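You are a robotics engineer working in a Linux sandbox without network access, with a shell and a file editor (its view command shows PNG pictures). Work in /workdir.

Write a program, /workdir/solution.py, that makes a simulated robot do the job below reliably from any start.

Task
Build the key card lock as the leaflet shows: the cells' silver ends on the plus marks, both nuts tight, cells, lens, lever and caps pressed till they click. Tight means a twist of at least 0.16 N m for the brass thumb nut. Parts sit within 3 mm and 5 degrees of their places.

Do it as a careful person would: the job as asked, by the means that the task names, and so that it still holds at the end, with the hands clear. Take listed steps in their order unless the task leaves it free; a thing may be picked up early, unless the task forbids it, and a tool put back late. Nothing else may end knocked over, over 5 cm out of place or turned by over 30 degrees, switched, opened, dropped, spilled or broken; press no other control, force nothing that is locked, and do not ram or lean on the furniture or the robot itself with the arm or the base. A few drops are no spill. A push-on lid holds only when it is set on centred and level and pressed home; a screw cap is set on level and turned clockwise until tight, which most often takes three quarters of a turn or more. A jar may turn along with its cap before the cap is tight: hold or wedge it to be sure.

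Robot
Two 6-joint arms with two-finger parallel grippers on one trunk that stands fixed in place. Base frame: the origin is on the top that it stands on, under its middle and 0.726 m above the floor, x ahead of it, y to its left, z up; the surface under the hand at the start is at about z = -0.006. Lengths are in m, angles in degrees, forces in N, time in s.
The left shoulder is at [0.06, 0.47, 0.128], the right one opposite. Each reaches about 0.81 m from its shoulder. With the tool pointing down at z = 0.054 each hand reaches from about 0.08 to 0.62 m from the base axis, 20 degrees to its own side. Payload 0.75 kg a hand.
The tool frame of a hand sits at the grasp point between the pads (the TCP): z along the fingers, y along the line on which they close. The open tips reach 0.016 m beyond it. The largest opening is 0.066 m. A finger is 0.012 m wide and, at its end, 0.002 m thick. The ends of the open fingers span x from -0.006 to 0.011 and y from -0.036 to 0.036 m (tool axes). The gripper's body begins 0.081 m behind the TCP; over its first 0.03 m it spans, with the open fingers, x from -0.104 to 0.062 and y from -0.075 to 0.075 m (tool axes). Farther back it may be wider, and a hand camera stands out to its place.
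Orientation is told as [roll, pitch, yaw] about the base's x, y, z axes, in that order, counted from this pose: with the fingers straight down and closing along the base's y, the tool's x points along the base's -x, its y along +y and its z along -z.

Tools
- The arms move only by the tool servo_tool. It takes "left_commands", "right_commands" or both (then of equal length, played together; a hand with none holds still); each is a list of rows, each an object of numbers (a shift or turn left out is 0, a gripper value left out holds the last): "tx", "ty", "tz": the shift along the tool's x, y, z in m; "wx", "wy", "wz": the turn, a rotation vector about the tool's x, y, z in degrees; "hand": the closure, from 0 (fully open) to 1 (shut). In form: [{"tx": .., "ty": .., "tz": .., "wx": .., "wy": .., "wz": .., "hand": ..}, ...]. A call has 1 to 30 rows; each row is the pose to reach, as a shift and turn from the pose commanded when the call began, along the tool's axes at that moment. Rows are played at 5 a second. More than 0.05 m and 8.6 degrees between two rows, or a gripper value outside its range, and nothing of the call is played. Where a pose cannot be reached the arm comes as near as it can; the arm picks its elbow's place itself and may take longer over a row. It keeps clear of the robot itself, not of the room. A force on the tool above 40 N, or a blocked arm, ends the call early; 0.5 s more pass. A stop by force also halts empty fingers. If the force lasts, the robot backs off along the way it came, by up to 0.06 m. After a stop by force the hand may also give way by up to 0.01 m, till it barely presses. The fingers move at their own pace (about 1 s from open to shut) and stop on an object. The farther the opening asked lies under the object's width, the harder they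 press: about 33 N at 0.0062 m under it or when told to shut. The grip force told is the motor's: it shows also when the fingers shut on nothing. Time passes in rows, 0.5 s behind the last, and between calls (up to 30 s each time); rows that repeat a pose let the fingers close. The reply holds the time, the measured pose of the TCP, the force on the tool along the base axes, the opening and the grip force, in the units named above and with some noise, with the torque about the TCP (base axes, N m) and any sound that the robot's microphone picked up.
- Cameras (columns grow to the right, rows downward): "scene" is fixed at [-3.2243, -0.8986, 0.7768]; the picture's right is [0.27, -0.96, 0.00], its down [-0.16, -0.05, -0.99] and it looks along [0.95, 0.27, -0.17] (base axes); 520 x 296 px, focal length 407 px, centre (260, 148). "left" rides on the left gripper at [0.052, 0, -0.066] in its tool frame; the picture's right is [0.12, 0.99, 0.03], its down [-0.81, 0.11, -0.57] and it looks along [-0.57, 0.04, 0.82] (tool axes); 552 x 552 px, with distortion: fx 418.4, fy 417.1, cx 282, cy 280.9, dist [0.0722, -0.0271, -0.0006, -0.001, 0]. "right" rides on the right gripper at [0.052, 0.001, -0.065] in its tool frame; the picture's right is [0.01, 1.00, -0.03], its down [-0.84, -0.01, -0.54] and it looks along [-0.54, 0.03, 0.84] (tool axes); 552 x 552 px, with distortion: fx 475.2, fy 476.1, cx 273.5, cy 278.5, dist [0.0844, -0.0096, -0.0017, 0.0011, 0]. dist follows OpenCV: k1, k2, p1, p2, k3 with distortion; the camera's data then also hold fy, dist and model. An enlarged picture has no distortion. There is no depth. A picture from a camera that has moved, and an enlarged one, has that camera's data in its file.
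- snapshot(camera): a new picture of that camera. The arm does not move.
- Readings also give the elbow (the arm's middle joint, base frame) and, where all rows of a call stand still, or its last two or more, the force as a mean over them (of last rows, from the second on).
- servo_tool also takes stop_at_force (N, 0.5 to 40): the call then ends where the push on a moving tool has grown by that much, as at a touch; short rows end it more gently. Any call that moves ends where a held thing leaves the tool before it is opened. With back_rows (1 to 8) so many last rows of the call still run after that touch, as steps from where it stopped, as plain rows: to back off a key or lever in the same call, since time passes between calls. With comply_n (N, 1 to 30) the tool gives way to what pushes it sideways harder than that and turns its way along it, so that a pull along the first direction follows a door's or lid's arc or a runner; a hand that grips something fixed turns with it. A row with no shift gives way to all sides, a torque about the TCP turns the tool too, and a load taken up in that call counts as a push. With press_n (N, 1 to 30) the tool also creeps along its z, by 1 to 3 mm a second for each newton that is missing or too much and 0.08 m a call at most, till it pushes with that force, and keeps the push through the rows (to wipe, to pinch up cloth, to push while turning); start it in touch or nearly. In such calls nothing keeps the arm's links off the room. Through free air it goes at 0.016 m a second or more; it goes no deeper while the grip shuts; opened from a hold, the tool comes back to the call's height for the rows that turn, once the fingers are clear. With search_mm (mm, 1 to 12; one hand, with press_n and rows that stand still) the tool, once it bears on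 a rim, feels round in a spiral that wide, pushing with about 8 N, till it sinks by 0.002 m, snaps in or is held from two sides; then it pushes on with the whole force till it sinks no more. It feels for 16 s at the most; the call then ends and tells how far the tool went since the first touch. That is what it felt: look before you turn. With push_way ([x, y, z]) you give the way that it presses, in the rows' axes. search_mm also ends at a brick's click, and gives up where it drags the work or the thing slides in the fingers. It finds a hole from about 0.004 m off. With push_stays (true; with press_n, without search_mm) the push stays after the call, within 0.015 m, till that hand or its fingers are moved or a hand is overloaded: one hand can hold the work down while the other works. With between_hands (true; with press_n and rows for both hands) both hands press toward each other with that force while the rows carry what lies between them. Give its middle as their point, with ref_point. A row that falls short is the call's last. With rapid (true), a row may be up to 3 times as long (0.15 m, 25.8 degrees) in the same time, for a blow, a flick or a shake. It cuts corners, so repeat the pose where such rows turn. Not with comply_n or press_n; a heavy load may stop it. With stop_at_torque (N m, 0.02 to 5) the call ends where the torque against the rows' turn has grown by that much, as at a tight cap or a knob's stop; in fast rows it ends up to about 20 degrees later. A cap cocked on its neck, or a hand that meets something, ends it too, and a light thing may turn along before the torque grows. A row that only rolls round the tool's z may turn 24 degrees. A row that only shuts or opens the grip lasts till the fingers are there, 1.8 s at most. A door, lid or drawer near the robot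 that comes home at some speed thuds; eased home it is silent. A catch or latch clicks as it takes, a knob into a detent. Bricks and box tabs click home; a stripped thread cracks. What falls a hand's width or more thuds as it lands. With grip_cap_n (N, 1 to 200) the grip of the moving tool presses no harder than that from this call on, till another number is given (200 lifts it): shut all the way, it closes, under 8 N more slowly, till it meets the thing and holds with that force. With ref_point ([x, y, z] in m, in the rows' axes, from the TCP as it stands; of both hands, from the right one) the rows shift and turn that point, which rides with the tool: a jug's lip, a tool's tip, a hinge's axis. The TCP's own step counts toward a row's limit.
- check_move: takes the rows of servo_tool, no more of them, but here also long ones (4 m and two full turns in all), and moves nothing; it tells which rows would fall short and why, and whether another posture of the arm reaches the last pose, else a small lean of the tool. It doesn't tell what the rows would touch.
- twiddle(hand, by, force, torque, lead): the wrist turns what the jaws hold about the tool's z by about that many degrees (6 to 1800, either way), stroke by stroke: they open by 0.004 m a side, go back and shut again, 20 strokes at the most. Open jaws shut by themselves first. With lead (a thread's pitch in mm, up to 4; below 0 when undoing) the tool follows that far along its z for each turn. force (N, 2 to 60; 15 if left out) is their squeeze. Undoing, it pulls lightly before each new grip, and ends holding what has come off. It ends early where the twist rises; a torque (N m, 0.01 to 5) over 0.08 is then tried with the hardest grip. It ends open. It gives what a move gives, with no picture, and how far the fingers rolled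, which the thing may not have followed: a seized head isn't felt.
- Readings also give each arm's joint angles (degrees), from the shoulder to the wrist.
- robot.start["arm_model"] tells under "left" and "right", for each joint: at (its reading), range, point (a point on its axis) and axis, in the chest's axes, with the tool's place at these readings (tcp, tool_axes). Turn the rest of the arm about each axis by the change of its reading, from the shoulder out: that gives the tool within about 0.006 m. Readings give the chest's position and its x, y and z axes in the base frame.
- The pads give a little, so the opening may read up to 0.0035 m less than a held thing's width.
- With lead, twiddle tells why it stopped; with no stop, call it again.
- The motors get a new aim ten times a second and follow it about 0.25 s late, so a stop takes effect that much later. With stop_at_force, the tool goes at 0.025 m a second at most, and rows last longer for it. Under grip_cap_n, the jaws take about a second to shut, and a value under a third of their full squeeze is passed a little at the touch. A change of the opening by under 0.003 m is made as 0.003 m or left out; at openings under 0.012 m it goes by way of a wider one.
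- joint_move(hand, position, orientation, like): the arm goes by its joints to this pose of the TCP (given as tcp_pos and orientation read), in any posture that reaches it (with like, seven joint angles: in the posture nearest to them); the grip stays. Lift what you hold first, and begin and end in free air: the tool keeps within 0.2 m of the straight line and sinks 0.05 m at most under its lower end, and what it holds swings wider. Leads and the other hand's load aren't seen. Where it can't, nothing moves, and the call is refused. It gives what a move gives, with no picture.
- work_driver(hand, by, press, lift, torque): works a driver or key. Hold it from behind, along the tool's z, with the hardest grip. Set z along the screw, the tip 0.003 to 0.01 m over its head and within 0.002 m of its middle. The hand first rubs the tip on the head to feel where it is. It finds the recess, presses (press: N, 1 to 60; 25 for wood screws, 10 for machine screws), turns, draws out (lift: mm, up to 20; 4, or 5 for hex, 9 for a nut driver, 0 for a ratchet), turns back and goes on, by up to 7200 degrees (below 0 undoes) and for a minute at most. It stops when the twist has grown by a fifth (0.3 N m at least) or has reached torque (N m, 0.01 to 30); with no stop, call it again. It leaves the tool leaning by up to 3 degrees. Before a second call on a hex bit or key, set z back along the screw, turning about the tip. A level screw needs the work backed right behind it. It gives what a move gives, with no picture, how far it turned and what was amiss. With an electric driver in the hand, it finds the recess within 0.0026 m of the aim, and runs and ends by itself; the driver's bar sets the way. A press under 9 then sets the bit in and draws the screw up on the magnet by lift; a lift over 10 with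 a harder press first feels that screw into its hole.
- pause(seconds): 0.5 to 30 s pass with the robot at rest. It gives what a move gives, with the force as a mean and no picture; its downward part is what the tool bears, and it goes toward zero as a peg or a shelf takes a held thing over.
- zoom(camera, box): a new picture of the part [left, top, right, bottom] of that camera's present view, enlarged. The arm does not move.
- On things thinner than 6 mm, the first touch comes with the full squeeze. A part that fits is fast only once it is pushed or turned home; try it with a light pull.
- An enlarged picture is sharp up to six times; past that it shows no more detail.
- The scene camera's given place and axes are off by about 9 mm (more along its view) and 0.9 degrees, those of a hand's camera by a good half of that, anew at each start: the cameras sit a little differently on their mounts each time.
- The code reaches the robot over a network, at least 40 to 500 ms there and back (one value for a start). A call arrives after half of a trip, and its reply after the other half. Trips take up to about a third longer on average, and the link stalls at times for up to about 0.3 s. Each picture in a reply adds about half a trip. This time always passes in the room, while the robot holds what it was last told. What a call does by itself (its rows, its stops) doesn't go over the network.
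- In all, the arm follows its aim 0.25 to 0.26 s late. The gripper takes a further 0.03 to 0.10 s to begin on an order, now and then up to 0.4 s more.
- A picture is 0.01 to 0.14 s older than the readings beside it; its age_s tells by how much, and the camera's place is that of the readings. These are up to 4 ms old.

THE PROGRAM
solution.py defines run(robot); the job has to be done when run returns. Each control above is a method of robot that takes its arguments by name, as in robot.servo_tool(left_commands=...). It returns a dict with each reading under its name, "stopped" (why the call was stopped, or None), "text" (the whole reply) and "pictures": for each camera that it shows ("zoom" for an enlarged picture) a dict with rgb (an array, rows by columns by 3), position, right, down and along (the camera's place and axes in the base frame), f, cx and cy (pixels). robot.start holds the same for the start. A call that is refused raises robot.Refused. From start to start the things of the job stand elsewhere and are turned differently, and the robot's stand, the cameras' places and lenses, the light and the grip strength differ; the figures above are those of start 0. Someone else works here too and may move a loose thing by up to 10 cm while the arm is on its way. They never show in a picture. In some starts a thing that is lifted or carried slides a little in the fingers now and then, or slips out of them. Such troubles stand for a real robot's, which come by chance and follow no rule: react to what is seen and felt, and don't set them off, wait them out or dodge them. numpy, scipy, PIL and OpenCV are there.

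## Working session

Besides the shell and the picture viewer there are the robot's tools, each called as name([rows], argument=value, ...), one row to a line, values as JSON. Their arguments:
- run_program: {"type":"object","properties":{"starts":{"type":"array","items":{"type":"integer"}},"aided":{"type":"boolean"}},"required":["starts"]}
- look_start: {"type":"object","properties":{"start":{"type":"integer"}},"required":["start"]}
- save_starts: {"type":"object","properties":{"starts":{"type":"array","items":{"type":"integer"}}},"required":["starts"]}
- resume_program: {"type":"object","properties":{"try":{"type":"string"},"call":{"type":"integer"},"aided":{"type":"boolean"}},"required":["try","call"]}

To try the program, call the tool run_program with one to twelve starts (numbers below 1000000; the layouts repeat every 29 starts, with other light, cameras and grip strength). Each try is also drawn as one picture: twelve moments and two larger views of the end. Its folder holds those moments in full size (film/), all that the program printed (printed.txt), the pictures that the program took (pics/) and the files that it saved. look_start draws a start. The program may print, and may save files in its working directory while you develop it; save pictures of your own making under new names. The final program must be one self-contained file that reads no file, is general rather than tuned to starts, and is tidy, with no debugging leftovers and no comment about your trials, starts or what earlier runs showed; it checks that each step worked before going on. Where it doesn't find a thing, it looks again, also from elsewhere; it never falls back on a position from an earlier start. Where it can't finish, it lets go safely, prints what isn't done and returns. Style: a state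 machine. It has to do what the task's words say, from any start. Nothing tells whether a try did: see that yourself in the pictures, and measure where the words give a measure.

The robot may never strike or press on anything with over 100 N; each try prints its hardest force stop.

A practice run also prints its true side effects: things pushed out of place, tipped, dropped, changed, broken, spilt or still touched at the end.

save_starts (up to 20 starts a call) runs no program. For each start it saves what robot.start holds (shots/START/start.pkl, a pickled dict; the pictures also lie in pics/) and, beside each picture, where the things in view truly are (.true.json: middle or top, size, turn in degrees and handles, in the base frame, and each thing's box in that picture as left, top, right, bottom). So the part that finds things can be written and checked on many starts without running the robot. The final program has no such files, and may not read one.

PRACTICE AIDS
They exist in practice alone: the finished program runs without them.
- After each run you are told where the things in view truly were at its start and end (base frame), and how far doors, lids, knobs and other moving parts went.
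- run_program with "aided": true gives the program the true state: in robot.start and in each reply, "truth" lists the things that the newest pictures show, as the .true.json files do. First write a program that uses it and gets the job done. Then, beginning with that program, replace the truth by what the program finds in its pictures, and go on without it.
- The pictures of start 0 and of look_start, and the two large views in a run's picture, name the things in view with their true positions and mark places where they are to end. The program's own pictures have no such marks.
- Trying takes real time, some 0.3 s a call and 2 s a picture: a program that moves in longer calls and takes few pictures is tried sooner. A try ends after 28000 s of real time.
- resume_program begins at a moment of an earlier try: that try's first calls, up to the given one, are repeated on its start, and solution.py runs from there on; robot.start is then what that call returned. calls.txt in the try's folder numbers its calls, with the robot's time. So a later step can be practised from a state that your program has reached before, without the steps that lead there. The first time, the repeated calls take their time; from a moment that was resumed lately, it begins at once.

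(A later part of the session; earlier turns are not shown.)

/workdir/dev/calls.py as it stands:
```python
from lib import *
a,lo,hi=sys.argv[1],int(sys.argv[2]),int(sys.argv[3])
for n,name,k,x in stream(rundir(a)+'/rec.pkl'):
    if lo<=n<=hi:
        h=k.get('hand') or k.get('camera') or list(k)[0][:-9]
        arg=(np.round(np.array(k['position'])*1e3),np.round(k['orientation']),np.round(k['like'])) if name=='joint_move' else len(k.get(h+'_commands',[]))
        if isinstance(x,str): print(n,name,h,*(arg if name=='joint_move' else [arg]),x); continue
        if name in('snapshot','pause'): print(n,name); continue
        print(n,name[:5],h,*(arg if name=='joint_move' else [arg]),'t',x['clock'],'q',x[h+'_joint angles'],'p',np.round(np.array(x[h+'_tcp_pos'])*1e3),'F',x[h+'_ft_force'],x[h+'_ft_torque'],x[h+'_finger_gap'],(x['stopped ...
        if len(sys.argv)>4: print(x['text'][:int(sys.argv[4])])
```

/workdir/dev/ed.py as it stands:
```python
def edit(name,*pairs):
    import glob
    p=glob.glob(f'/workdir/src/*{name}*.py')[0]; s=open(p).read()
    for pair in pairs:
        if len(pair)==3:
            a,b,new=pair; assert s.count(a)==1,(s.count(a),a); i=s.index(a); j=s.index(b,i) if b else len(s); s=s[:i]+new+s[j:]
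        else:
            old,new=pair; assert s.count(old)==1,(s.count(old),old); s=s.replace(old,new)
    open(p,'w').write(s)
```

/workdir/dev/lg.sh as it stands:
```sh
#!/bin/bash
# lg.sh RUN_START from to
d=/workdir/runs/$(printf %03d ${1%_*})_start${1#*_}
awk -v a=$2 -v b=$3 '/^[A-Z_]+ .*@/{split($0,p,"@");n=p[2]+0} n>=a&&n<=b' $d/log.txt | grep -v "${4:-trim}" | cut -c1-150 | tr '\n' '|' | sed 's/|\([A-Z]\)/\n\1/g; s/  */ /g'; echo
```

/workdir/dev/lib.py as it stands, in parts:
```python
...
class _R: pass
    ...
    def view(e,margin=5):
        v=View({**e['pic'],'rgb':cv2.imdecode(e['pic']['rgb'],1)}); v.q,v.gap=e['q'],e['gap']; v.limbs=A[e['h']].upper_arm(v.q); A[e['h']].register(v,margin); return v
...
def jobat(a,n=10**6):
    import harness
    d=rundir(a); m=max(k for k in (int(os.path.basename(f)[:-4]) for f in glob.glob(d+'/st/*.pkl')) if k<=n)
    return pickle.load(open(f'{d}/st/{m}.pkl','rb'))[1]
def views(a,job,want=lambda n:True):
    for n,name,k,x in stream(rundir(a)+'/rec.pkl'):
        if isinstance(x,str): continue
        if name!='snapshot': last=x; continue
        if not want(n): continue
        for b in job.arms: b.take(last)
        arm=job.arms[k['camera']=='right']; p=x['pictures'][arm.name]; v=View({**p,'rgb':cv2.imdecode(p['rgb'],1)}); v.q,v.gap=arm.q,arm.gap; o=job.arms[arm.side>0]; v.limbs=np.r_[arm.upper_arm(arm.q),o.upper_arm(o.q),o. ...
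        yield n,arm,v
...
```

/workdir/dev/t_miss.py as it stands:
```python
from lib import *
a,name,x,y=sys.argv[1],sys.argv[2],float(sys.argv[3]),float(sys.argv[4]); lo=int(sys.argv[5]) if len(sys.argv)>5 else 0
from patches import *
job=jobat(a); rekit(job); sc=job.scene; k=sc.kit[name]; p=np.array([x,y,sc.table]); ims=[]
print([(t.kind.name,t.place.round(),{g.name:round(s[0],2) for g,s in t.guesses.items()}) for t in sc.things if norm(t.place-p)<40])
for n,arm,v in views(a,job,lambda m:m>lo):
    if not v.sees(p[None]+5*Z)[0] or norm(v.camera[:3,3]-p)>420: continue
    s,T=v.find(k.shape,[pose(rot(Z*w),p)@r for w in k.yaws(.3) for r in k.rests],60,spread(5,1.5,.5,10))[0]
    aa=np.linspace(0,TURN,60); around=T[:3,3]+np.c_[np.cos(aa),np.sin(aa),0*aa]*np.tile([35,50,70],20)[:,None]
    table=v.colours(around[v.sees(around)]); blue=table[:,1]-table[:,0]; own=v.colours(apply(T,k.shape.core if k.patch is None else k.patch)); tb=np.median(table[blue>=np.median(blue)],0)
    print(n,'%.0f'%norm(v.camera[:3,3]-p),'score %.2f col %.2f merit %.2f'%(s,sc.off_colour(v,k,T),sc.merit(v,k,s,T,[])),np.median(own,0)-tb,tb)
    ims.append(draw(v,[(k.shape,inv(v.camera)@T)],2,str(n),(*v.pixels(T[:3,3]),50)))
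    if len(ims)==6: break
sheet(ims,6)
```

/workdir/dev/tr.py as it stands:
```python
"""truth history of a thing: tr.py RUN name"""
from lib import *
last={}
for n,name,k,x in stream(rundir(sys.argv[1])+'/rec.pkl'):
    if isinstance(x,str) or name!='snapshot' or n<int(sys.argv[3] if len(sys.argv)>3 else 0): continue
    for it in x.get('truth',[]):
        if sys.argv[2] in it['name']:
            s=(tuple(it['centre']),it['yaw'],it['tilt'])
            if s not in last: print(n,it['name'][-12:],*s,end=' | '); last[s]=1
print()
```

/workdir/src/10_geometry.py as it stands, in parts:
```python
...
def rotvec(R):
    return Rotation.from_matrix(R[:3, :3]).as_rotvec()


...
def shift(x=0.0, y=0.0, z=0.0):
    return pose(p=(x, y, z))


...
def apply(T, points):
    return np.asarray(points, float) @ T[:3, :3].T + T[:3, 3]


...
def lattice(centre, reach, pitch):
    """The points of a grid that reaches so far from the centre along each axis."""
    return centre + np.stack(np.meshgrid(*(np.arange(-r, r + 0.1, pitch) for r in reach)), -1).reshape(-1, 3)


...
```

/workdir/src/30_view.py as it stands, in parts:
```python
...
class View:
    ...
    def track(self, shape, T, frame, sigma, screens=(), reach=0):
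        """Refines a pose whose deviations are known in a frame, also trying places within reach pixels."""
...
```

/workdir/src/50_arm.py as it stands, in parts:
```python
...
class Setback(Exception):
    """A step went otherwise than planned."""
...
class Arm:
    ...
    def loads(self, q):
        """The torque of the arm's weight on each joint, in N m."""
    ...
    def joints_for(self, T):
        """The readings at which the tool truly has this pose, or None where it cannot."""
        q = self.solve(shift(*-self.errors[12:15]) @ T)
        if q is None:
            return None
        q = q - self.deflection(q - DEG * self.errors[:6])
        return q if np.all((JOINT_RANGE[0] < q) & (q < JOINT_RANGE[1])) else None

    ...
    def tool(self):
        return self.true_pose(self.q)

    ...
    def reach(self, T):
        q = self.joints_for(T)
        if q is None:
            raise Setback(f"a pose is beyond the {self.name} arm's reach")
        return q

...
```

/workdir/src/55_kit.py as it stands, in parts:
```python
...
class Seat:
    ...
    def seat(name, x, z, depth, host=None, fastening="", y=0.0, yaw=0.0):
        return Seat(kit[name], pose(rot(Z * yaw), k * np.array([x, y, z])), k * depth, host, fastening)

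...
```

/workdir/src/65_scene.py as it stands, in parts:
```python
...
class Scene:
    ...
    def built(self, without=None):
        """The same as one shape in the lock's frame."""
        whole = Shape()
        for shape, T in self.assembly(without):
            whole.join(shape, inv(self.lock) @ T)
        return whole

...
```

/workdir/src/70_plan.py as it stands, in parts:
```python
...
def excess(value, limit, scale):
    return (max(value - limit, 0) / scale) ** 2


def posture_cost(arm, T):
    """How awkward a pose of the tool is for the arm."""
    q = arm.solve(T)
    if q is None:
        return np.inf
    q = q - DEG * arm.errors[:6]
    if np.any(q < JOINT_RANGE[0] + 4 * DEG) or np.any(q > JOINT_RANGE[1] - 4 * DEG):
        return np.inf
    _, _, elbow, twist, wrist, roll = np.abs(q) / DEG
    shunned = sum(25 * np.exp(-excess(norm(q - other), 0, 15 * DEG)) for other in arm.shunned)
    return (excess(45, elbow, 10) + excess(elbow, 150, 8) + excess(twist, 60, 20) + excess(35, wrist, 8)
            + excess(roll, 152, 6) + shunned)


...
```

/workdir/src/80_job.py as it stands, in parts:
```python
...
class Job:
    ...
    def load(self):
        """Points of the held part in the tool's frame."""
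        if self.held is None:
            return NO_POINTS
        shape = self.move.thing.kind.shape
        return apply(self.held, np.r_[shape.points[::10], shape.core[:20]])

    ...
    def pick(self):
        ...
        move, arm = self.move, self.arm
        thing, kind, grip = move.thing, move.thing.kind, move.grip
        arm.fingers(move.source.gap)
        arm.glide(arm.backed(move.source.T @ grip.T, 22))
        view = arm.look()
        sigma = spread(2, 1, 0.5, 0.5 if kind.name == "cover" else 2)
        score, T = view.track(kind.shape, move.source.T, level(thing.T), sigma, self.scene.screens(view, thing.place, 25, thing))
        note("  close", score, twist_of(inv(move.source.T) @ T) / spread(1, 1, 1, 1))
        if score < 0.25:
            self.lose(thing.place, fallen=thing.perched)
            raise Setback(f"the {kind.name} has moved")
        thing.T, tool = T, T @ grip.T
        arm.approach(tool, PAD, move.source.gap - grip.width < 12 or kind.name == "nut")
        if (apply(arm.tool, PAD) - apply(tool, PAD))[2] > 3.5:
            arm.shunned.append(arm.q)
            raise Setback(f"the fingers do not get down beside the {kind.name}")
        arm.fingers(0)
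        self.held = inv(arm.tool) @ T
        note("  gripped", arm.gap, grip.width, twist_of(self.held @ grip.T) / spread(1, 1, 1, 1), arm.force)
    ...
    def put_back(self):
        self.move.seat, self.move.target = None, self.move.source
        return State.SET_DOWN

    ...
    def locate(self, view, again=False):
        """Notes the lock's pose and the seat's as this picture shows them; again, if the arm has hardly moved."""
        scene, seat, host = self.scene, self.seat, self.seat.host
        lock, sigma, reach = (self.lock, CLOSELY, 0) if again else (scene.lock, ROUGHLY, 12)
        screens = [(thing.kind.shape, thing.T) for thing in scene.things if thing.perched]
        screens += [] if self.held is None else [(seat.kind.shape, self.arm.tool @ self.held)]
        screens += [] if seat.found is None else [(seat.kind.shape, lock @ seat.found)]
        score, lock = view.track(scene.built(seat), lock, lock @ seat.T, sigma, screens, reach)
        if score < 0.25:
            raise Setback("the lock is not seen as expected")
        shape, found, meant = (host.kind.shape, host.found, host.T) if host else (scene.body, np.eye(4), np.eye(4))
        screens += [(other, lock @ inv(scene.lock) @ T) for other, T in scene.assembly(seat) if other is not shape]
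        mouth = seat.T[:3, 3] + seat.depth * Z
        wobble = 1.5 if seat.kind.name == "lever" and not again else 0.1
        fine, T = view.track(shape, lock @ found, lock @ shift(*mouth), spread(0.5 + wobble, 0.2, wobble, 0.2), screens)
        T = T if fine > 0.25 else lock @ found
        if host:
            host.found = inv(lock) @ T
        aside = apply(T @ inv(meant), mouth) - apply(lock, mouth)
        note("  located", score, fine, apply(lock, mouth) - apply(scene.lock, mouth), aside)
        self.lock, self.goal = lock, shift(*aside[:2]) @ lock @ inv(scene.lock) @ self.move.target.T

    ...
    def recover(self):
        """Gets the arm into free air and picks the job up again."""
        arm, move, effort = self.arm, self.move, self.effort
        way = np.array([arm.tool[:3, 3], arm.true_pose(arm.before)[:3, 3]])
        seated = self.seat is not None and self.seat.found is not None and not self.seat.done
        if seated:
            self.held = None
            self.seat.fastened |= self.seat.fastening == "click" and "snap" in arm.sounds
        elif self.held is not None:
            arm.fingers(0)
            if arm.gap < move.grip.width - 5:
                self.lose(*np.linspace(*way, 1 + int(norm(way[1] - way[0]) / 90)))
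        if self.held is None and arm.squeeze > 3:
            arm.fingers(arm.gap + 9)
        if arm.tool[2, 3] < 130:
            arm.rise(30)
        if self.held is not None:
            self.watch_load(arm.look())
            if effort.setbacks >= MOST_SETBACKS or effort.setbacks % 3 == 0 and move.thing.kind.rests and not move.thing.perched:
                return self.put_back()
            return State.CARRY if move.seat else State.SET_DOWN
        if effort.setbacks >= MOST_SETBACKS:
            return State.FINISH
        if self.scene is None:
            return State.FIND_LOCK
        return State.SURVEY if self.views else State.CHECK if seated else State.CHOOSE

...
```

View /workdir/view/a.png

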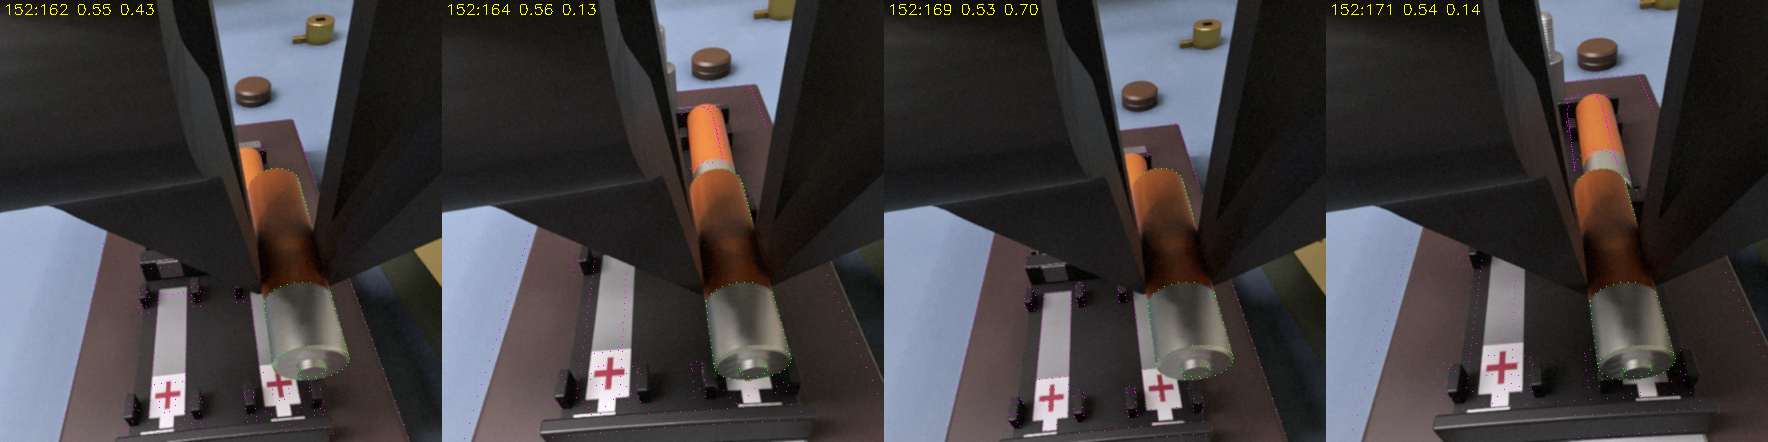

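```bash
cd /workdir/dev; cat > t_tmp.py <<'E'
from lib import *
import harness,re
rows=[]
for f in sorted(glob.glob('/workdir/runs/0[34][0-9]_*/log.txt')):
    d=os.path.dirname(f)
    if int(f.split('/')[3][:3])<33: continue
    L=open(f).read().split('\n')
    for i,l in enumerate(L):
        m=re.match(r'LINE_UP (.*) @(\d+)',l)
        if not m: continue
        blk=[]
        for k in L[i+1:]:
            if re.match(r'[A-Z_]+ .*@',k): nxt=k; break
            blk.append(k)
        loc=[k for k in blk if 'located' in k]; sb=[k for k in blk if 'SETBACK' in k]
        try: st,job=pickle.load(open(f'{d}/st/{m[2]}.pkl','rb'))
        except Exception: continue
        if not job.move.seat: continue
        q=job.arm.joints_for(job.move.target.T@job.move.grip.T)
        rows.append((round(q[2]/DEG),m[1],d[-12:],m[2],loc[0].split()[1] if loc else '-',sb[0][8:40] if sb else '',sum('trim' in k for k in blk)))
rows.sort(); print(len(rows)); [print(*r) for r in rows[:25]]
print([r for r in rows if 'not seen' in r[5] or r[4]!='-' and float(r[4])<.35])
E
python t_tmp.py
```

```text
816
31 board 033_start109 291 0.61  2
31 board 034_start109 282 0.61  3
31 board 043_start138 681 0.51  5
32 cell 034_start117 167 0.66  1
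32 cell 035_start117 168 0.64  5
33 cell 039_start136 104 0.65  4
33 cell 047_start152 162 - the lock is not seen as expected 0
33 cell 047_start152 169 - the lock is not seen as expected 0
33 cell 047_start152 197 - the lock is not seen as expected 0
33 keyhole cap 035_start126 701 0.58  2
33 lens 033_start114 754 0.68  5
33 lens 046_start143 740 0.70  2
33 motor 039_start136 268 0.48  5
34 cell 046_start145 188 0.50  2
36 cell 033_start115 165 0.68  3
36 cell 034_start123 220 0.56  2
36 nut 046_start148 545 - a pose is beyond the right arm's 0
36 nut 046_start148 550 - a pose is beyond the right arm's 0
36 nut 046_start148 555 - a pose is beyond the right arm's 0
36 nut 046_start148 585 0.64  2
37 cell 034_start118 194 0.68  2
37 cell 034_start119 112 0.69  2
37 cell 046_start144 160 0.63  1
37 cell 046_start146 199 0.55  1
37 cell 046_start147 196 0.69  5
[(33, 'cell', '047_start152', '162', '-', 'the lock is not seen as expected', 0), (33, 'cell', '047_start152', '169', '-', 'the lock is not seen as expected', 0), (33, 'cell', '047_start152', '197', '-', 'the lock is not seen as expected', 0)]
```

```bash
cd /workdir/dev; cat > t_tmp.py <<'E'
from lib import *
import harness
a='47_152'; job=jobat(a,162); sc=job.scene; seat=job.seat
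print([b.errors for b in job.arms])
for n,arm,v in views(a,job,lambda n:n in(162,164,167,169,171,173,175,197,199,201)):
    scr=[(seat.kind.shape,arm.tool@job.held)]
    s,T=max((v.track(sc.built(seat),shift(x,y)@sc.lock,sc.lock@seat.T,ROUGHLY,scr,20) for x in(-4,0) for y in (0,4)),key=first)
    m=seat.T[:3,3]; print(n,'%.2f'%s,apply(T,m)-apply(sc.lock,m),rotvec(T@inv(sc.lock))/DEG,arm.q/DEG,arm.loads(arm.q))
E
python t_tmp.py; grep "located\|calibration" ../runs/047_start152/log.txt | head -12; cat ../src/60_calibration.py
```

```text
[array([ 0.47,  0.03, -0.24, -2.79, -0.04,  0.13,  0.66,  1.87, 12.92, -0.04,  0.24, -0.07,  0.02, -0.21,  0.2 , -0.69, -0.51]), array([ 1.57,  0.52,  0.01, -4.95,  0.2 ,  0.15,  3.21,  0.77, -3.26, -0.88, -0.03, -0.16, -0.03,  0.21, -0.24, -0.65, -0.6 ])]
162 0.69 [-2.65  4.7  -0.61] [-0.13 -0.    0.6 ] [66.26 59.4  18.7   6.38 91.6  -8.08] [ 0.    9.94  3.83 -0.1   0.23  0.01]
164 0.62 [-0.63  1.78  0.64] [ 0.04 -0.08  0.26] [66.6  57.59 26.6   6.22 85.19 -9.36] [ 0.    9.93  3.89 -0.1   0.23  0.01]
167 0.67 [-2.16  3.46 -0.29] [-0.09  0.02  0.49] [66.82 59.27 20.48  6.12 89.89 -9.05] [ 0.    9.96  3.85 -0.1   0.23  0.01]
169 0.69 [-2.87  4.99  0.87] [-0.17 -0.09  0.75] [66.17 59.92 16.9   6.59 92.68 -8.86] [ 0.    9.94  3.81 -0.1   0.23  0.01]
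171 0.60 [-0.27  2.91 -0.15] [-0.1  -0.1   0.36] [66.76 60.7  21.1   6.39 88.49 -8.97] [ 0.   10.02  3.86 -0.1   0.22  0.01]
173 0.61 [-0.26  2.87 -0.13] [-0.1  -0.1   0.37] [66.76 60.7  21.1   6.39 88.5  -8.97] [ 0.   10.02  3.86 -0.1   0.22  0.01]
175 0.70 [-1.14  3.23  0.22] [-0.14 -0.    0.51] [66.25 58.27 20.29  6.45 90.8  -8.68] [ 0.    9.91  3.84 -0.1   0.23  0.01]
197 0.68 [-3.29  5.15 -0.27] [-0.18  0.    0.68] [66.29 60.02 17.3   6.11 92.57 -7.98] [ 0.    9.95  3.81 -0.09  0.23  0.01]
199 0.61 [-0.35  2.35 -0.11] [-0.02 -0.06  0.35] [66.9  60.11 21.59  5.99 88.38 -8.75] [ 0.   10.    3.86 -0.09  0.22  0.01]
201 0.61 [-0.34  2.31 -0.12] [-0.03 -0.06  0.34] [66.89 60.1  21.6   5.99 88.39 -8.75] [ 0.   10.    3.86 -0.09  0.22  0.01]
  calibration [0.47 0.03 -0.24 -2.79 -0.04 0.13 0.66 1.87 12.92 -0.04 0.24 -0.07 0.02 -0.21 0.2 -0.69 -0.51 1.57 0.52 0.01 -4.95 0.2 0.15 3.21 0.77 -3.26 -0.88 -0.03 -0.16 -0.03 0.21 -0.24 -0.65 -0.6 257.16 46.5 32.98 -1.82 1.01]
  located 0.74 0.74 [-0.01 -0.13 0.77] [-0.01 0. 0.02]
  located 0.73 0.73 [-0.06 -0.01 -0.02] [-0.03 -0.01 -0.05]
  located 0.73 0.73 [0.22 -0.3 -0.29] [0.01 0.01 0.01]
  located 0.72 0.72 [-0.52 0.38 0.35] [-0.02 -0. 0.03]
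  located 0.73 0.74 [-0.05 0.32 0.5 ] [-0.05 0.06 -0.07]
  located 0.49 0.75 [0.14 0.38 0.01] [0.04 -0.47 -0.04]
  located 0.69 0.70 [0.52 0.08 -0.8 ] [-0.04 -0.04 -0.06]
  located 0.63 0.67 [-0.09 0.42 0. ] [0.02 -0.01 -0.06]
  located 0.36 0.43 [-3.41 2.01 -0.58] [0.13 0.57 -0.02]
  located 0.69 0.70 [-2.89 5. 0.89] [-0.01 0.04 -0.02]
  located 0.70 0.71 [-1.14 3.25 0.22] [-0. 0.02 -0.02]
# ---------------------------------------------------------------- calibration

def search_lock(view, near):
    """The best fit of the lock's nominal shape in a picture, as it would lie somewhere round a point."""
    shape, fits = lock_shape(), []
    for y, z in itertools.product((-80, 0, 80), (-18, 0, 18)):
        poses = [inv(view.camera) @ pose(rot(Z * yaw * DEG), near + (0, y, z)) for yaw in range(-126, -53, 3)]
        fits += [view.fit(shape, view.slid(T, offset), spread(20, 20, 4, 5), 16)
                 for _, T, offset in view.search(shape, poses, 130, 8, 2, most=400)]
    return fit_lock(view, max(fits, key=lambda fit: fit.score).T)


def fit_lock(view, T):
    """The same from a rough pose in the camera's frame."""
    shape, fits = lock_shape(), []
    for _ in range(2):
        poses = [shift(*T[:3, 3] * k) @ T @ turn(Z * yaw * DEG) for k in np.linspace(-0.04, 0.04, 5) for yaw in (-2, 0, 2)]
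        starts = [T] + [view.swung(start, offset) for _, start, offset in view.search(shape, poses, 70, 4, 4, most=400)]
        fits += [view.fit(shape, start, spread(10, 10, 3, 3)) for start in starts]
        best = max(fits, key=lambda fit: fit.score)
        T = best.T
    return best


class Calibration:
    """Finds both arms' errors, the lock's pose and the kit's size from sightings of the lock and the fingers."""

    ARM_MEAN = np.r_[np.zeros(15), -0.6, -0.5]
    ARM_SPREAD = np.r_[1.5, 0.6, 0.6, 3, 3, 3, 4, 4, 12, 0.6, 0.6, 0.6, 0.7, 0.7, 0.7, 0.4, 0.4]

    def __init__(self, arms, lock):
        self.arms = arms
        self.mean = np.r_[self.ARM_MEAN, self.ARM_MEAN, lock[:3, 3], yaw_of(lock), 0.97]
        self.spread = np.r_[self.ARM_SPREAD, self.ARM_SPREAD, 50, 50, 10, 0.2, 0.05]
        self.values = self.mean.copy()
        self.sightings = []
        self.use(self.values)

    def use(self, values):
        self.arms[0].errors, self.arms[1].errors = values[:17], values[17:34]
        self.lock, self.scale = pose(rot(Z * values[37]), values[34:37]), values[38]

    def add(self, arm, fit, q=None):
        """Adds a sighting of the lock's nominal shape from the joint angles q, or without them one of the fingers."""
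        covariance = np.linalg.inv(fit.information / 4 + 1e-4 * np.eye(6))
        if q is not None:
            lever = adjoint(inv(fit.T))
            covariance += lever @ np.diag(spread(0.3, 0.3, 0.12, 0.12) ** 2) @ lever.T
        self.sightings.append((arm, q, fit.T, np.linalg.cholesky(np.linalg.inv(covariance)).T))
        self.refine()

    def miss(self, arm, q, seen, weight):
        if q is None:
            return weight @ twist_of(inv(arm.mount @ seen))
        T = inv(arm.true_pose(q) @ arm.mount) @ self.lock
        T[:3, 3] /= self.scale
        return weight @ twist_of(inv(seen) @ T)

    def refine(self):
        A, b = np.eye(len(self.values)), (self.mean - self.values) / self.spread
        misses = [self.miss(*sighting) for sighting in self.sightings]
        for sighting, miss in zip(self.sightings, misses):
            J, start = np.zeros((6, len(b))), 17 * self.arms.index(sighting[0])
            for k in itertools.chain(range(start, start + 17), range(34, 39)):
                self.use(self.values + 1e-3 * self.spread * (np.arange(len(b)) == k))
                J[:, k] = 1e3 * (self.miss(*sighting) - miss)
            trust = 1 if sighting is self.sightings[-1] else 1 / (1 + miss @ miss / 40)
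            A, b = A + trust * J.T @ J, b - trust * J.T @ miss
        self.values = self.values + self.spread * np.linalg.solve(A, b)
        self.use(self.values)
```

```bash
cd /workdir/dev; python - <<'E'
from ed import edit
edit('70_plan',('''    return (excess(45, elbow, 10) + excess(elbow, 150, 8) + excess(twist, 60, 20) + excess(35, wrist, 8)
            + excess(roll, 152, 6) + shunned)''','''    return (excess(45, elbow, 10) + excess(30, elbow, 1.5) + excess(elbow, 150, 8) + excess(twist, 60, 20)
            + excess(35, wrist, 8) + excess(roll, 152, 6) + shunned)'''))
edit('80_job',('''        if score < 0.25:
            raise Setback("the lock is not seen as expected")
''','''        if again and score < 0.4:
            return self.locate(view)
        if score < 0.45:
            starts = [shift(*offset) @ scene.lock for offset in lattice(0 * X, (4, 4, 0), 4)]
            score, lock = max((view.track(built, T, T @ seat.T, sigma, screens, 20) for T in [lock, *starts]), key=first)
        if score < 0.25:
            raise Setback("the lock is not seen as expected")
'''),
('''        score, lock = view.track(scene.built(seat), lock, lock @ seat.T''','''        built = scene.built(seat)
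        score, lock = view.track(built, lock, lock @ seat.T'''),
('''            if effort.setbacks >= MOST_SETBACKS or effort.setbacks % 3 == 0 and move.thing.kind.rests and not move.thing.perched:
                return self.put_back()
''','''            may_return = move.thing.kind.rests and not move.thing.perched
            if effort.setbacks >= MOST_SETBACKS or effort.setbacks % 3 == 0 and may_return:
                arm.shunned.append(arm.reach(move.target.T @ move.grip.T))
                return self.put_back()
'''))
E
cat ../src/10_geometry.py | grep -n -A6 "def lattice"; cat t_plan.py; grep -n "^CHOOSE" ../runs/047_start152/log.txt | head -5; python t_plan.py 47_152:149 47_152:184; cat > t_tmp.py <<'E'
from lib import *
import harness,lib
lib.note=print
a='47_152'; job=jobat(a,162)
for n,arm,v in views(a,job,lambda n:n in(162,164,169,171)):
    print(n); job.locate(v,again=n in(164,171))
E
python t_tmp.py
```

```text
93:def lattice(centre, reach, pitch):
94-    """The points of a grid that reaches so far from the centre along each axis."""
95-    return centre + np.stack(np.meshgrid(*(np.arange(-r, r + 0.1, pitch) for r in reach)), -1).reshape(-1, 3)
96-
97-
98-def level(T):
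99-    """The frame with the base's axes at the place of T."""
from lib import *
import lib,harness,patches
for x in sys.argv[1:]:
    a,n=x.split(':'); job=jobat(a,int(n)); patches.rekit(job); t=time.time(); st=job.choose(); m=job.move
    print(x,st.name,m.arm and (m.arm.name,round(m.cost),round(m.source.cost),round(m.target.cost),round(m.grip.width),'lean',round(180-tilt_of(m.source.T@m.grip.T)/DEG),m.target.T[:3,3].round()),round(time.time()-t))
146:CHOOSE  @97 t=131
191:CHOOSE cell @122 t=200
237:CHOOSE cell @149 t=258
295:CHOOSE cell @184 t=324
331:CHOOSE cell @210 t=378
47_152:149 INSPECT ('right', 11, 5, 6, 14, 'lean', 20, array([288., 103.,  42.])) 11
47_152:184 INSPECT ('right', 11, 5, 6, 14, 'lean', 19, array([288., 103.,  42.])) 11
162
  located 0.6922837607388002 0.7024368128096765 [-2.65  4.72 -0.62] [-0.    0.03 -0.03]
164
  located 0.6203461441240773 0.6735698914659485 [-0.65  1.77  0.64] [-0.01  0.03 -0.06]
169
  located 0.6877480060485636 0.7031965452303067 [-2.89  5.    0.89] [-0.01  0.04 -0.02]
171
  located 0.5962457094133254 0.6322190007883732 [-0.29  2.92 -0.15] [-0.02  0.02 -0.08]
```

```bash
cd /workdir/dev; python tr.py 47_149 "lock cover" 500;  python tr.py 47_149 "holder" 400; ./lg.sh 47_149 505 560 "trim\|route\|off" | cut -c1-700; python show.py 47_149 521 528 530 532 c=4 z=0.8
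```

```text
506 lock cover (0.373, -0.037, 0.014) -91.0 0 | 521 lock cover (0.373, -0.038, 0.057) -91.0 1 | 529 lock cover (0.341, -0.086, 0.014) -92.0 180 | 
400 indle holder (0.374, -0.253, 0.009) -89.0 0 | 492 indle holder (0.374, -0.253, 0.009) -92.0 0 | 535 indle holder (0.442, -0.276, 0.009) -124.0 0 | 
CHOOSE spindle @508 t=822| plan cover right cost 0 (0,0) gaps 66,62 from [367. -36.] to seat lean 0
SIGHT cover @508 t=822| # 512| located 0.47 0.58 [-1.22 -0.42 0.42] [0.3 0.13 -0.04]
INSPECT cover @512 t=828| # 514| seen cover 0.71 [0.76 -0.8 -0.06 -0.01 -0.23 0.17]
PICK cover @514 t=830| # 517| close 0.70 [0.09 0.02 -0.24 0.04 0.08 -0.25]| glided [0.45 0.5 0.4 ]| landed [0.45 0.5 0.4 ]| gripped 54.90 55.42 [-0.47 -0.28 -1.86 0.11 -0.16 -0.02] [-0.3 -1.2 1.9]| # 521| held 0.58 54.90 [-0.38 -0.09 -1.63 0.01 -0.36 -0.05]
CARRY cover @521 t=838
SETBACK (rigged drop)
SETBACK rigged: left the tool 
RECOVER cover @524 t=845
CHOOSE cover @526 t=848| plan cover none
HUNT cover @526 t=848| # 529| # 531| # 533| place [329.57 -87.92 9.79] 0.68| place [161.57 -195.92 21.79] 0.64| place [329.57 -199.92 5.79] 0.63| place [329.57 -159.92 5.79] 0.63| place [157.57 -111.92 13.79] 0.61| hunted 0.66 178.04 [334.35 -86.33 30.47]| # 535| # 537| # 539| # 543| hunted 0.66 179.32 [334.03 -86.41 30.55]
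CHOOSE cover @543 t=901| plan cover none
HUNT cover @543 t=901| # 545| # 547| # 550| place [327.44 -82.51 13.79] 1.00| place [363.44 73.49 13.79] 0.92| place [319.44 77.49 13.79] 0.91| place [331.44 -154.51 13.79] 0.73| place [455.44 -18.51 13.79] 0.62| place [351.44 -78.51 5.79] 0.61| hunted 0.66 177.46 [334.76 -86.61 33.09]| # 552| # 554| # 556| # 559| hunted 0.71 178.64 [334.03 -87.32 30.32]
CHOOSE cover @559 t=981| plan cover none
HUNT cover @559 t=981| # 562| # 564| # 567| place [329.57 -91.92 9.79] 0.84| place [329.57 -159.92 5.79] 0.81| place [461.57 -95.92 13.79] 0.66| place [457.57 -19.92 13.79] 0.61| place [325.57 -199.92 9.79] 0.59| place [345.57 -71.92 9.79] 0.53| hunted 0.50 179.13 [333.1 -83.08 30.83]| # 570| # 572| # 574| # 577| hunted 0.69 178.69 [333.8 -89.65 30.61]|
```

View /workdir/view/a.png

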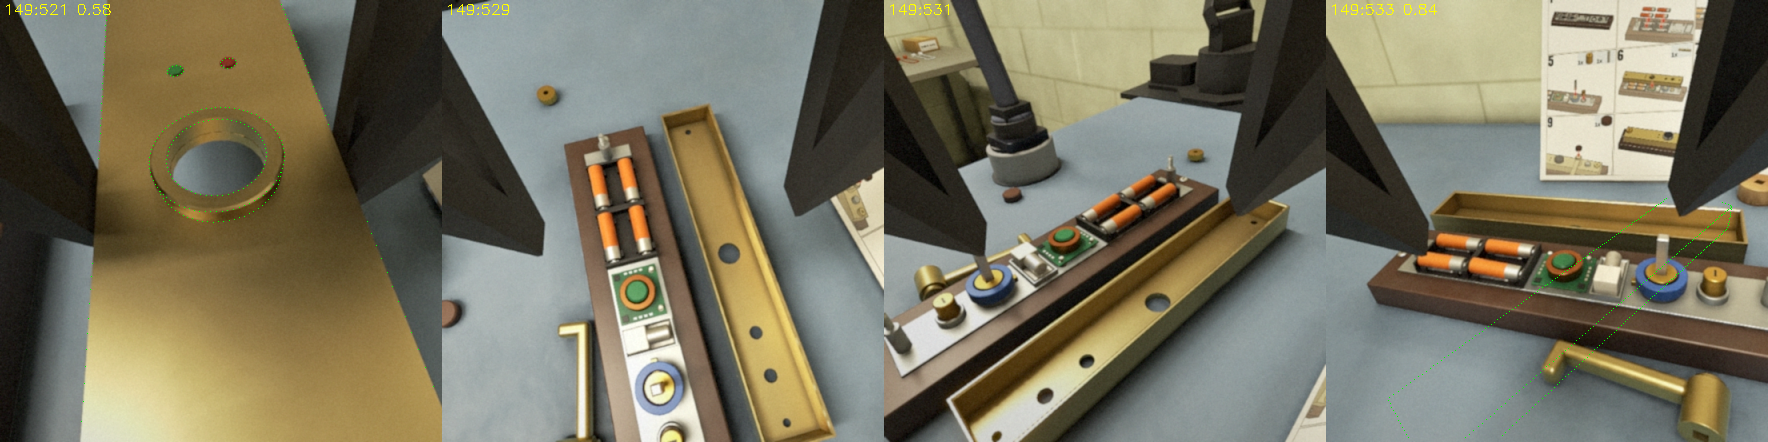

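```bash
cd /workdir/dev; python tr.py 47_151 "lever cap" 870 | cut -c1-900; ./lg.sh 47_151 884 1075 "trim\|route\|off\|place\|  #" | cut -c1-200; echo; ./lg.sh 47_154 172 190 "trim\|route\|off" | cut -c1-300; python calls.py 47_154 176 182 | cut -c1-220;  ./lg.sh 47_154 570 590 "trim\|route\|off" | cut -c1-300; python tr.py 47_154 "thumb nut" 60 | cut -c1-700
```

```text
877 lever cap (0.16, -0.325, 0.004) -128.0 0 | 884 lever cap (0.161, -0.324, 0.053) -128.0 0 | 893 lever cap (0.631, -0.281, 0.004) 136.0 180 | 1072 lever cap (0.632, -0.28, 0.053) 136.0 180 | 1076 lever cap (0.373, -0.004, 0.053) -4.0 88 | 1084 lever cap (0.369, -0.003, 0.012) 1.0 90 | 1110 lever cap (0.371, -0.001, 0.058) 6.0 91 | 1113 lever cap (0.371, -0.004, 0.045) 90.0 2 | 1121 lever cap (0.371, -0.001, 0.004) 90.0 0 | 1145 lever cap (0.37, -0.003, 0.052) 89.0 0 | 1147 lever cap (0.24, 0.003, 0.133) -7.0 1 | 1149 lever cap (0.241, -0.018, 0.111) -6.0 1 | 1165 lever cap (0.239, -0.019, 0.101) -7.0 0 | 
CARRY lever cap @884 t=1700| SOUND heard: thud
SETBACK (rigged drop)
SETBACK rigged: left the tool 
RECOVER lever cap @886 t=1706
CHOOSE lever cap @888 t=1708| plan lever cap none
HUNT lever cap @888 t=1708
HUNT lever cap @895 t=1719
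HUNT lever cap @902 t=1743
HUNT lever cap @909 t=1762
HUNT lever cap @915 t=1778
HUNT lever cap @921 t=1799
HUNT lever cap @935 t=1825
HUNT lever cap @942 t=1854
HUNT lever cap @950 t=1876
HUNT lever cap @957 t=1892| hunted 0.22 42.72 [660.86 -168.28 13.1 ]
HUNT lever cap @961 t=1900
HUNT lever cap @969 t=1921
HUNT lever cap @975 t=1933
HUNT lever cap @982 t=1955
HUNT lever cap @993 t=1982| hunted 0.21 84.62 [15.15 -35.68 86.14]
HUNT lever cap @1009 t=2013
HUNT lever cap @1016 t=2031
HUNT lever cap @1034 t=2065
HUNT lever cap @1041 t=2083| hunted 0.63 178.80 [628.59 -277.22 11.81]| hunted 0.60 177.80 [629.8 -277.33 12.88]
CHOOSE lever cap @1059 t=2122| plan lever cap right cost 69 (9,12) gaps 43,43 from [ 630. -277.] to [370. -6.] lean 42
INSPECT lever cap @1059 t=2122| seen lever cap 0.70 [-1.45 0.33 -0.08 -0.01 0.1 -0. ]
PICK lever cap @1065 t=2161| close 0.56 [0.48 -0.19 0. 0.09 0.1 -0.04]| glided [0.03 0.47 -0.34]| landed [0.03 0.47 -0.34]| gripped 27.50 28.70 [0.84 0.69 -0.93 -0.19 0.08 0.09] [0.4 0.1 2.1]| held 0.
SET_DOWN lever cap @1072 t=2169| held 0.47 27.50 [0.74 -0.23 -0.82 -0.27 -0.95 0.02]| down [1.96 1.11 -0.17 -0.18 0.1 -0.09] [-1.7 -2.6 1.5]|

CHOOSE cell @173 t=342| plan cell left cost 2 (0,2) gaps 27,20 from [161. 320.] to seat lean 0
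INSPECT cell @173 t=342| # 177| seen cell 0.67 [0.98 0.59 -0.29 0. -0.18 0.51]
PICK cell @177 t=355| # 180| close 0.52 [-0.06 -1.01 1. -0. -0.13 -0.73]
SETBACK the left arm stopped: out of reach 
RECOVER cell @181 t=364
CHOOSE cell @182 t=366| plan cell left cost 6 (2,3) gaps 27,20 from [160. 320.] to seat lean 10
INSPECT cell @182 t=366| # 185| seen cell 0.73 [-0.35 0.22 -0.08 -0. -0.01 0.09]
PICK cell @185 t=369| # 188| close 0.59 [0.46 0.04 0.13 -0. 0.15 -0.05]| glided [-0.47 0.58 -0.84]| landed [-0.47 0.58 -0.84]| gripped 12.20 13.22 [0.24 0.75 -1.07 -0.2 -0.1 0.14] [0.3 -0.4 1.8]| # 192| held 0.70 12.20 [0.26 0.04 -0.83 -0.12 -1.14 -0.29]|
176 joint left [159. 315.  60.] [   1.   -1. -125.] [ 57. -24.   0. 148.   0.  56. -68.] t 354.8 q [56.8, -24.5, 0.0, 147.7, 0.2, 56.0, -67.6] p [160. 316.  62.] F [1.1, -0.7, 0.2] [0.1, 0.04, 0.02] 0.066  
177 snapshot
178 servo left 3 t 359.1 q [57.1, -24.5, 0.0, 147.9, 0.2, 55.8, -67.8] p [159. 316.  61.] F [0.3, 0.9, 1.8] [-0.02, 0.03, 0.02] 0.027  
179 servo left 4 t 360.9 q [57.3, -19.1, 0.0, 151.4, 0.2, 46.5, -66.9] p [159. 315.  29.] F [0.8, 0.2, 1.7] [0.06, 0.03, -0.03] 0.027  
180 snapshot
181 servo left 6 t 363.8 q [57.0, -15.5, 0.0, 153.1, 0.6, 41.4, -68.1] p [159. 316.  12.] F [-0.6, -0.1, 1.1] [0.05, 0.05, 0.06] 0.027  
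182 servo left 4 t 365.5 q [56.8, -21.1, 0.0, 150.8, 0.6, 50.0, -68.4] p [157. 319.  38.] F [-0.2, -0.7, -3.6] [-0.07, -0.04, 0.01] 0.027  
CHOOSE nut @572 t=1265| plan nut none
SEARCH nut @572 t=1265| # 574
CHOOSE nut @574 t=1270| plan nut left cost 15 (0,0) gaps 37,37 from [253. 217.] to [150. 0.] lean 0
INSPECT nut @574 t=1270| # 576
SETBACK the nut is not where it was 
RECOVER nut @576 t=1273
CHOOSE nut @577 t=1277| plan nut none
SEARCH nut @577 t=1277| # 579
CHOOSE nut @579 t=1279| plan nut left cost 15 (0,0) gaps 37,37 from [254. 217.] to [150. 0.] lean 0
INSPECT nut @579 t=1279| # 581
SETBACK the nut is not where it was 
RECOVER nut @581 t=1282
CHOOSE nut @582 t=1287| plan nut none
SEARCH nut @582 t=1287| # 584
CHOOSE nut @584 t=1289| plan nut left cost 15 (0,0) gaps 37,37 from [254. 216.] to [150. 0.] lean 0
INSPECT nut @584 t=1289| # 586| seen nut 0.50 [-0.79 -0.91 2.23 0.05 -0.07 0. ]
PICK nut @586 t=1293| # 589| close 0.45 [0.1 -0.09 -0.97 0. 0.24 -0.02]| glided [0.49 0.22 0.92]| landed [0.49 0.22 0.92]| gripped 22.30 22.64 [-0.3 -0.45 0.61 -0.13 0.07 -0.08] [-0.3 -0.8 3.9]| # 593| held 0.59 22.30 [-0.2 -0. 1.54 -0.23 1.1 -0.08]|
60 ss thumb nut (0.326, 0.341, -0.003) 54.0 0 | 76 ss thumb nut (0.253, 0.214, -0.003) 14.0 0 | 510 ss thumb nut (0.326, 0.341, 0.044) 54.0 0 | 512 ss thumb nut (0.295, 0.147, 0.091) 165.0 1 | 514 ss thumb nut (0.291, 0.122, 0.069) 165.0 1 | 524 ss thumb nut (0.29, 0.121, 0.059) 167.0 0 | 570 ss thumb nut (0.29, 0.121, 0.054) 91.0 0 | 593 ss thumb nut (0.253, 0.215, 0.045) 14.0 0 | 601 ss thumb nut (0.253, 0.215, -0.003) 16.0 0 | 626 ss thumb nut (0.252, 0.215, 0.044) 16.0 0 | 628 ss thumb nut (0.151, 0.001, 0.034) -1.0 1 | 636 ss thumb nut (0.15, -0.001, -0.003) -2.0 0 | 659 ss thumb nut (0.15, -0.002, 0.044) -2.0 0 | 661 ss thumb nut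 (0.344, -0.193, 0.091) -24.0 1 | 663 ss thumb nut (0.319
```

```bash
cd /workdir/dev; python t_miss.py 47_154 nut 253 216 570; grep -n "nut" ../src/55_kit.py ../src/45_parts.py; python calls.py 47_154 181 181 2500 | tail -4 | cut -c1-600
```

```text
[]
572 221 score 0.60 col 0.01 merit 0.51 [ 0.45 -0.75 -0.51] [-0.13  0.    5.  ]
574 221 score 0.72 col 0.00 merit 0.63 [ 0.39 -0.79 -0.2 ] [-0.13  0.01  5.09]
576 139 score 0.51 col 0.05 merit 0.38 [ 0.41 -0.68 -0.82] [-0.12  0.01  4.98]
579 302 score 0.69 col 0.00 merit 0.61 [ 0.39 -0.79 -0.22] [-0.13  0.01  5.08]
581 137 score 0.53 col 0.05 merit 0.40 [ 0.41 -0.67 -0.84] [-0.12  0.01  4.99]
584 302 score 0.69 col 0.00 merit 0.61 [ 0.38 -0.78 -0.22] [-0.13  0.01  5.16]
../src/55_kit.py:144:        Kind("nut", nut_shape(), (0.4, -0.73, -0.37), 0.73, grips(8 * Z, 23.8, [0]), 0,
../src/55_kit.py:172:            seat("nut", -STUD_X, 26.5, 12, None, "thread"), seat("nut", STUD_X, 26.5, 12, None, "thread"),
../src/45_parts.py:6:def nut_shape():
right_elbow: [-0.044, -0.4839, 0.415]
left joints allow a turn about the tool's z of: [0.0, -120.0]
chest position: [0.0, 0.0, 0.128]
chest axes: [[1.0, 0.0, 0.0], [0.0, 1.0, 0.0], [0.0, 0.0, 1.0]]
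```

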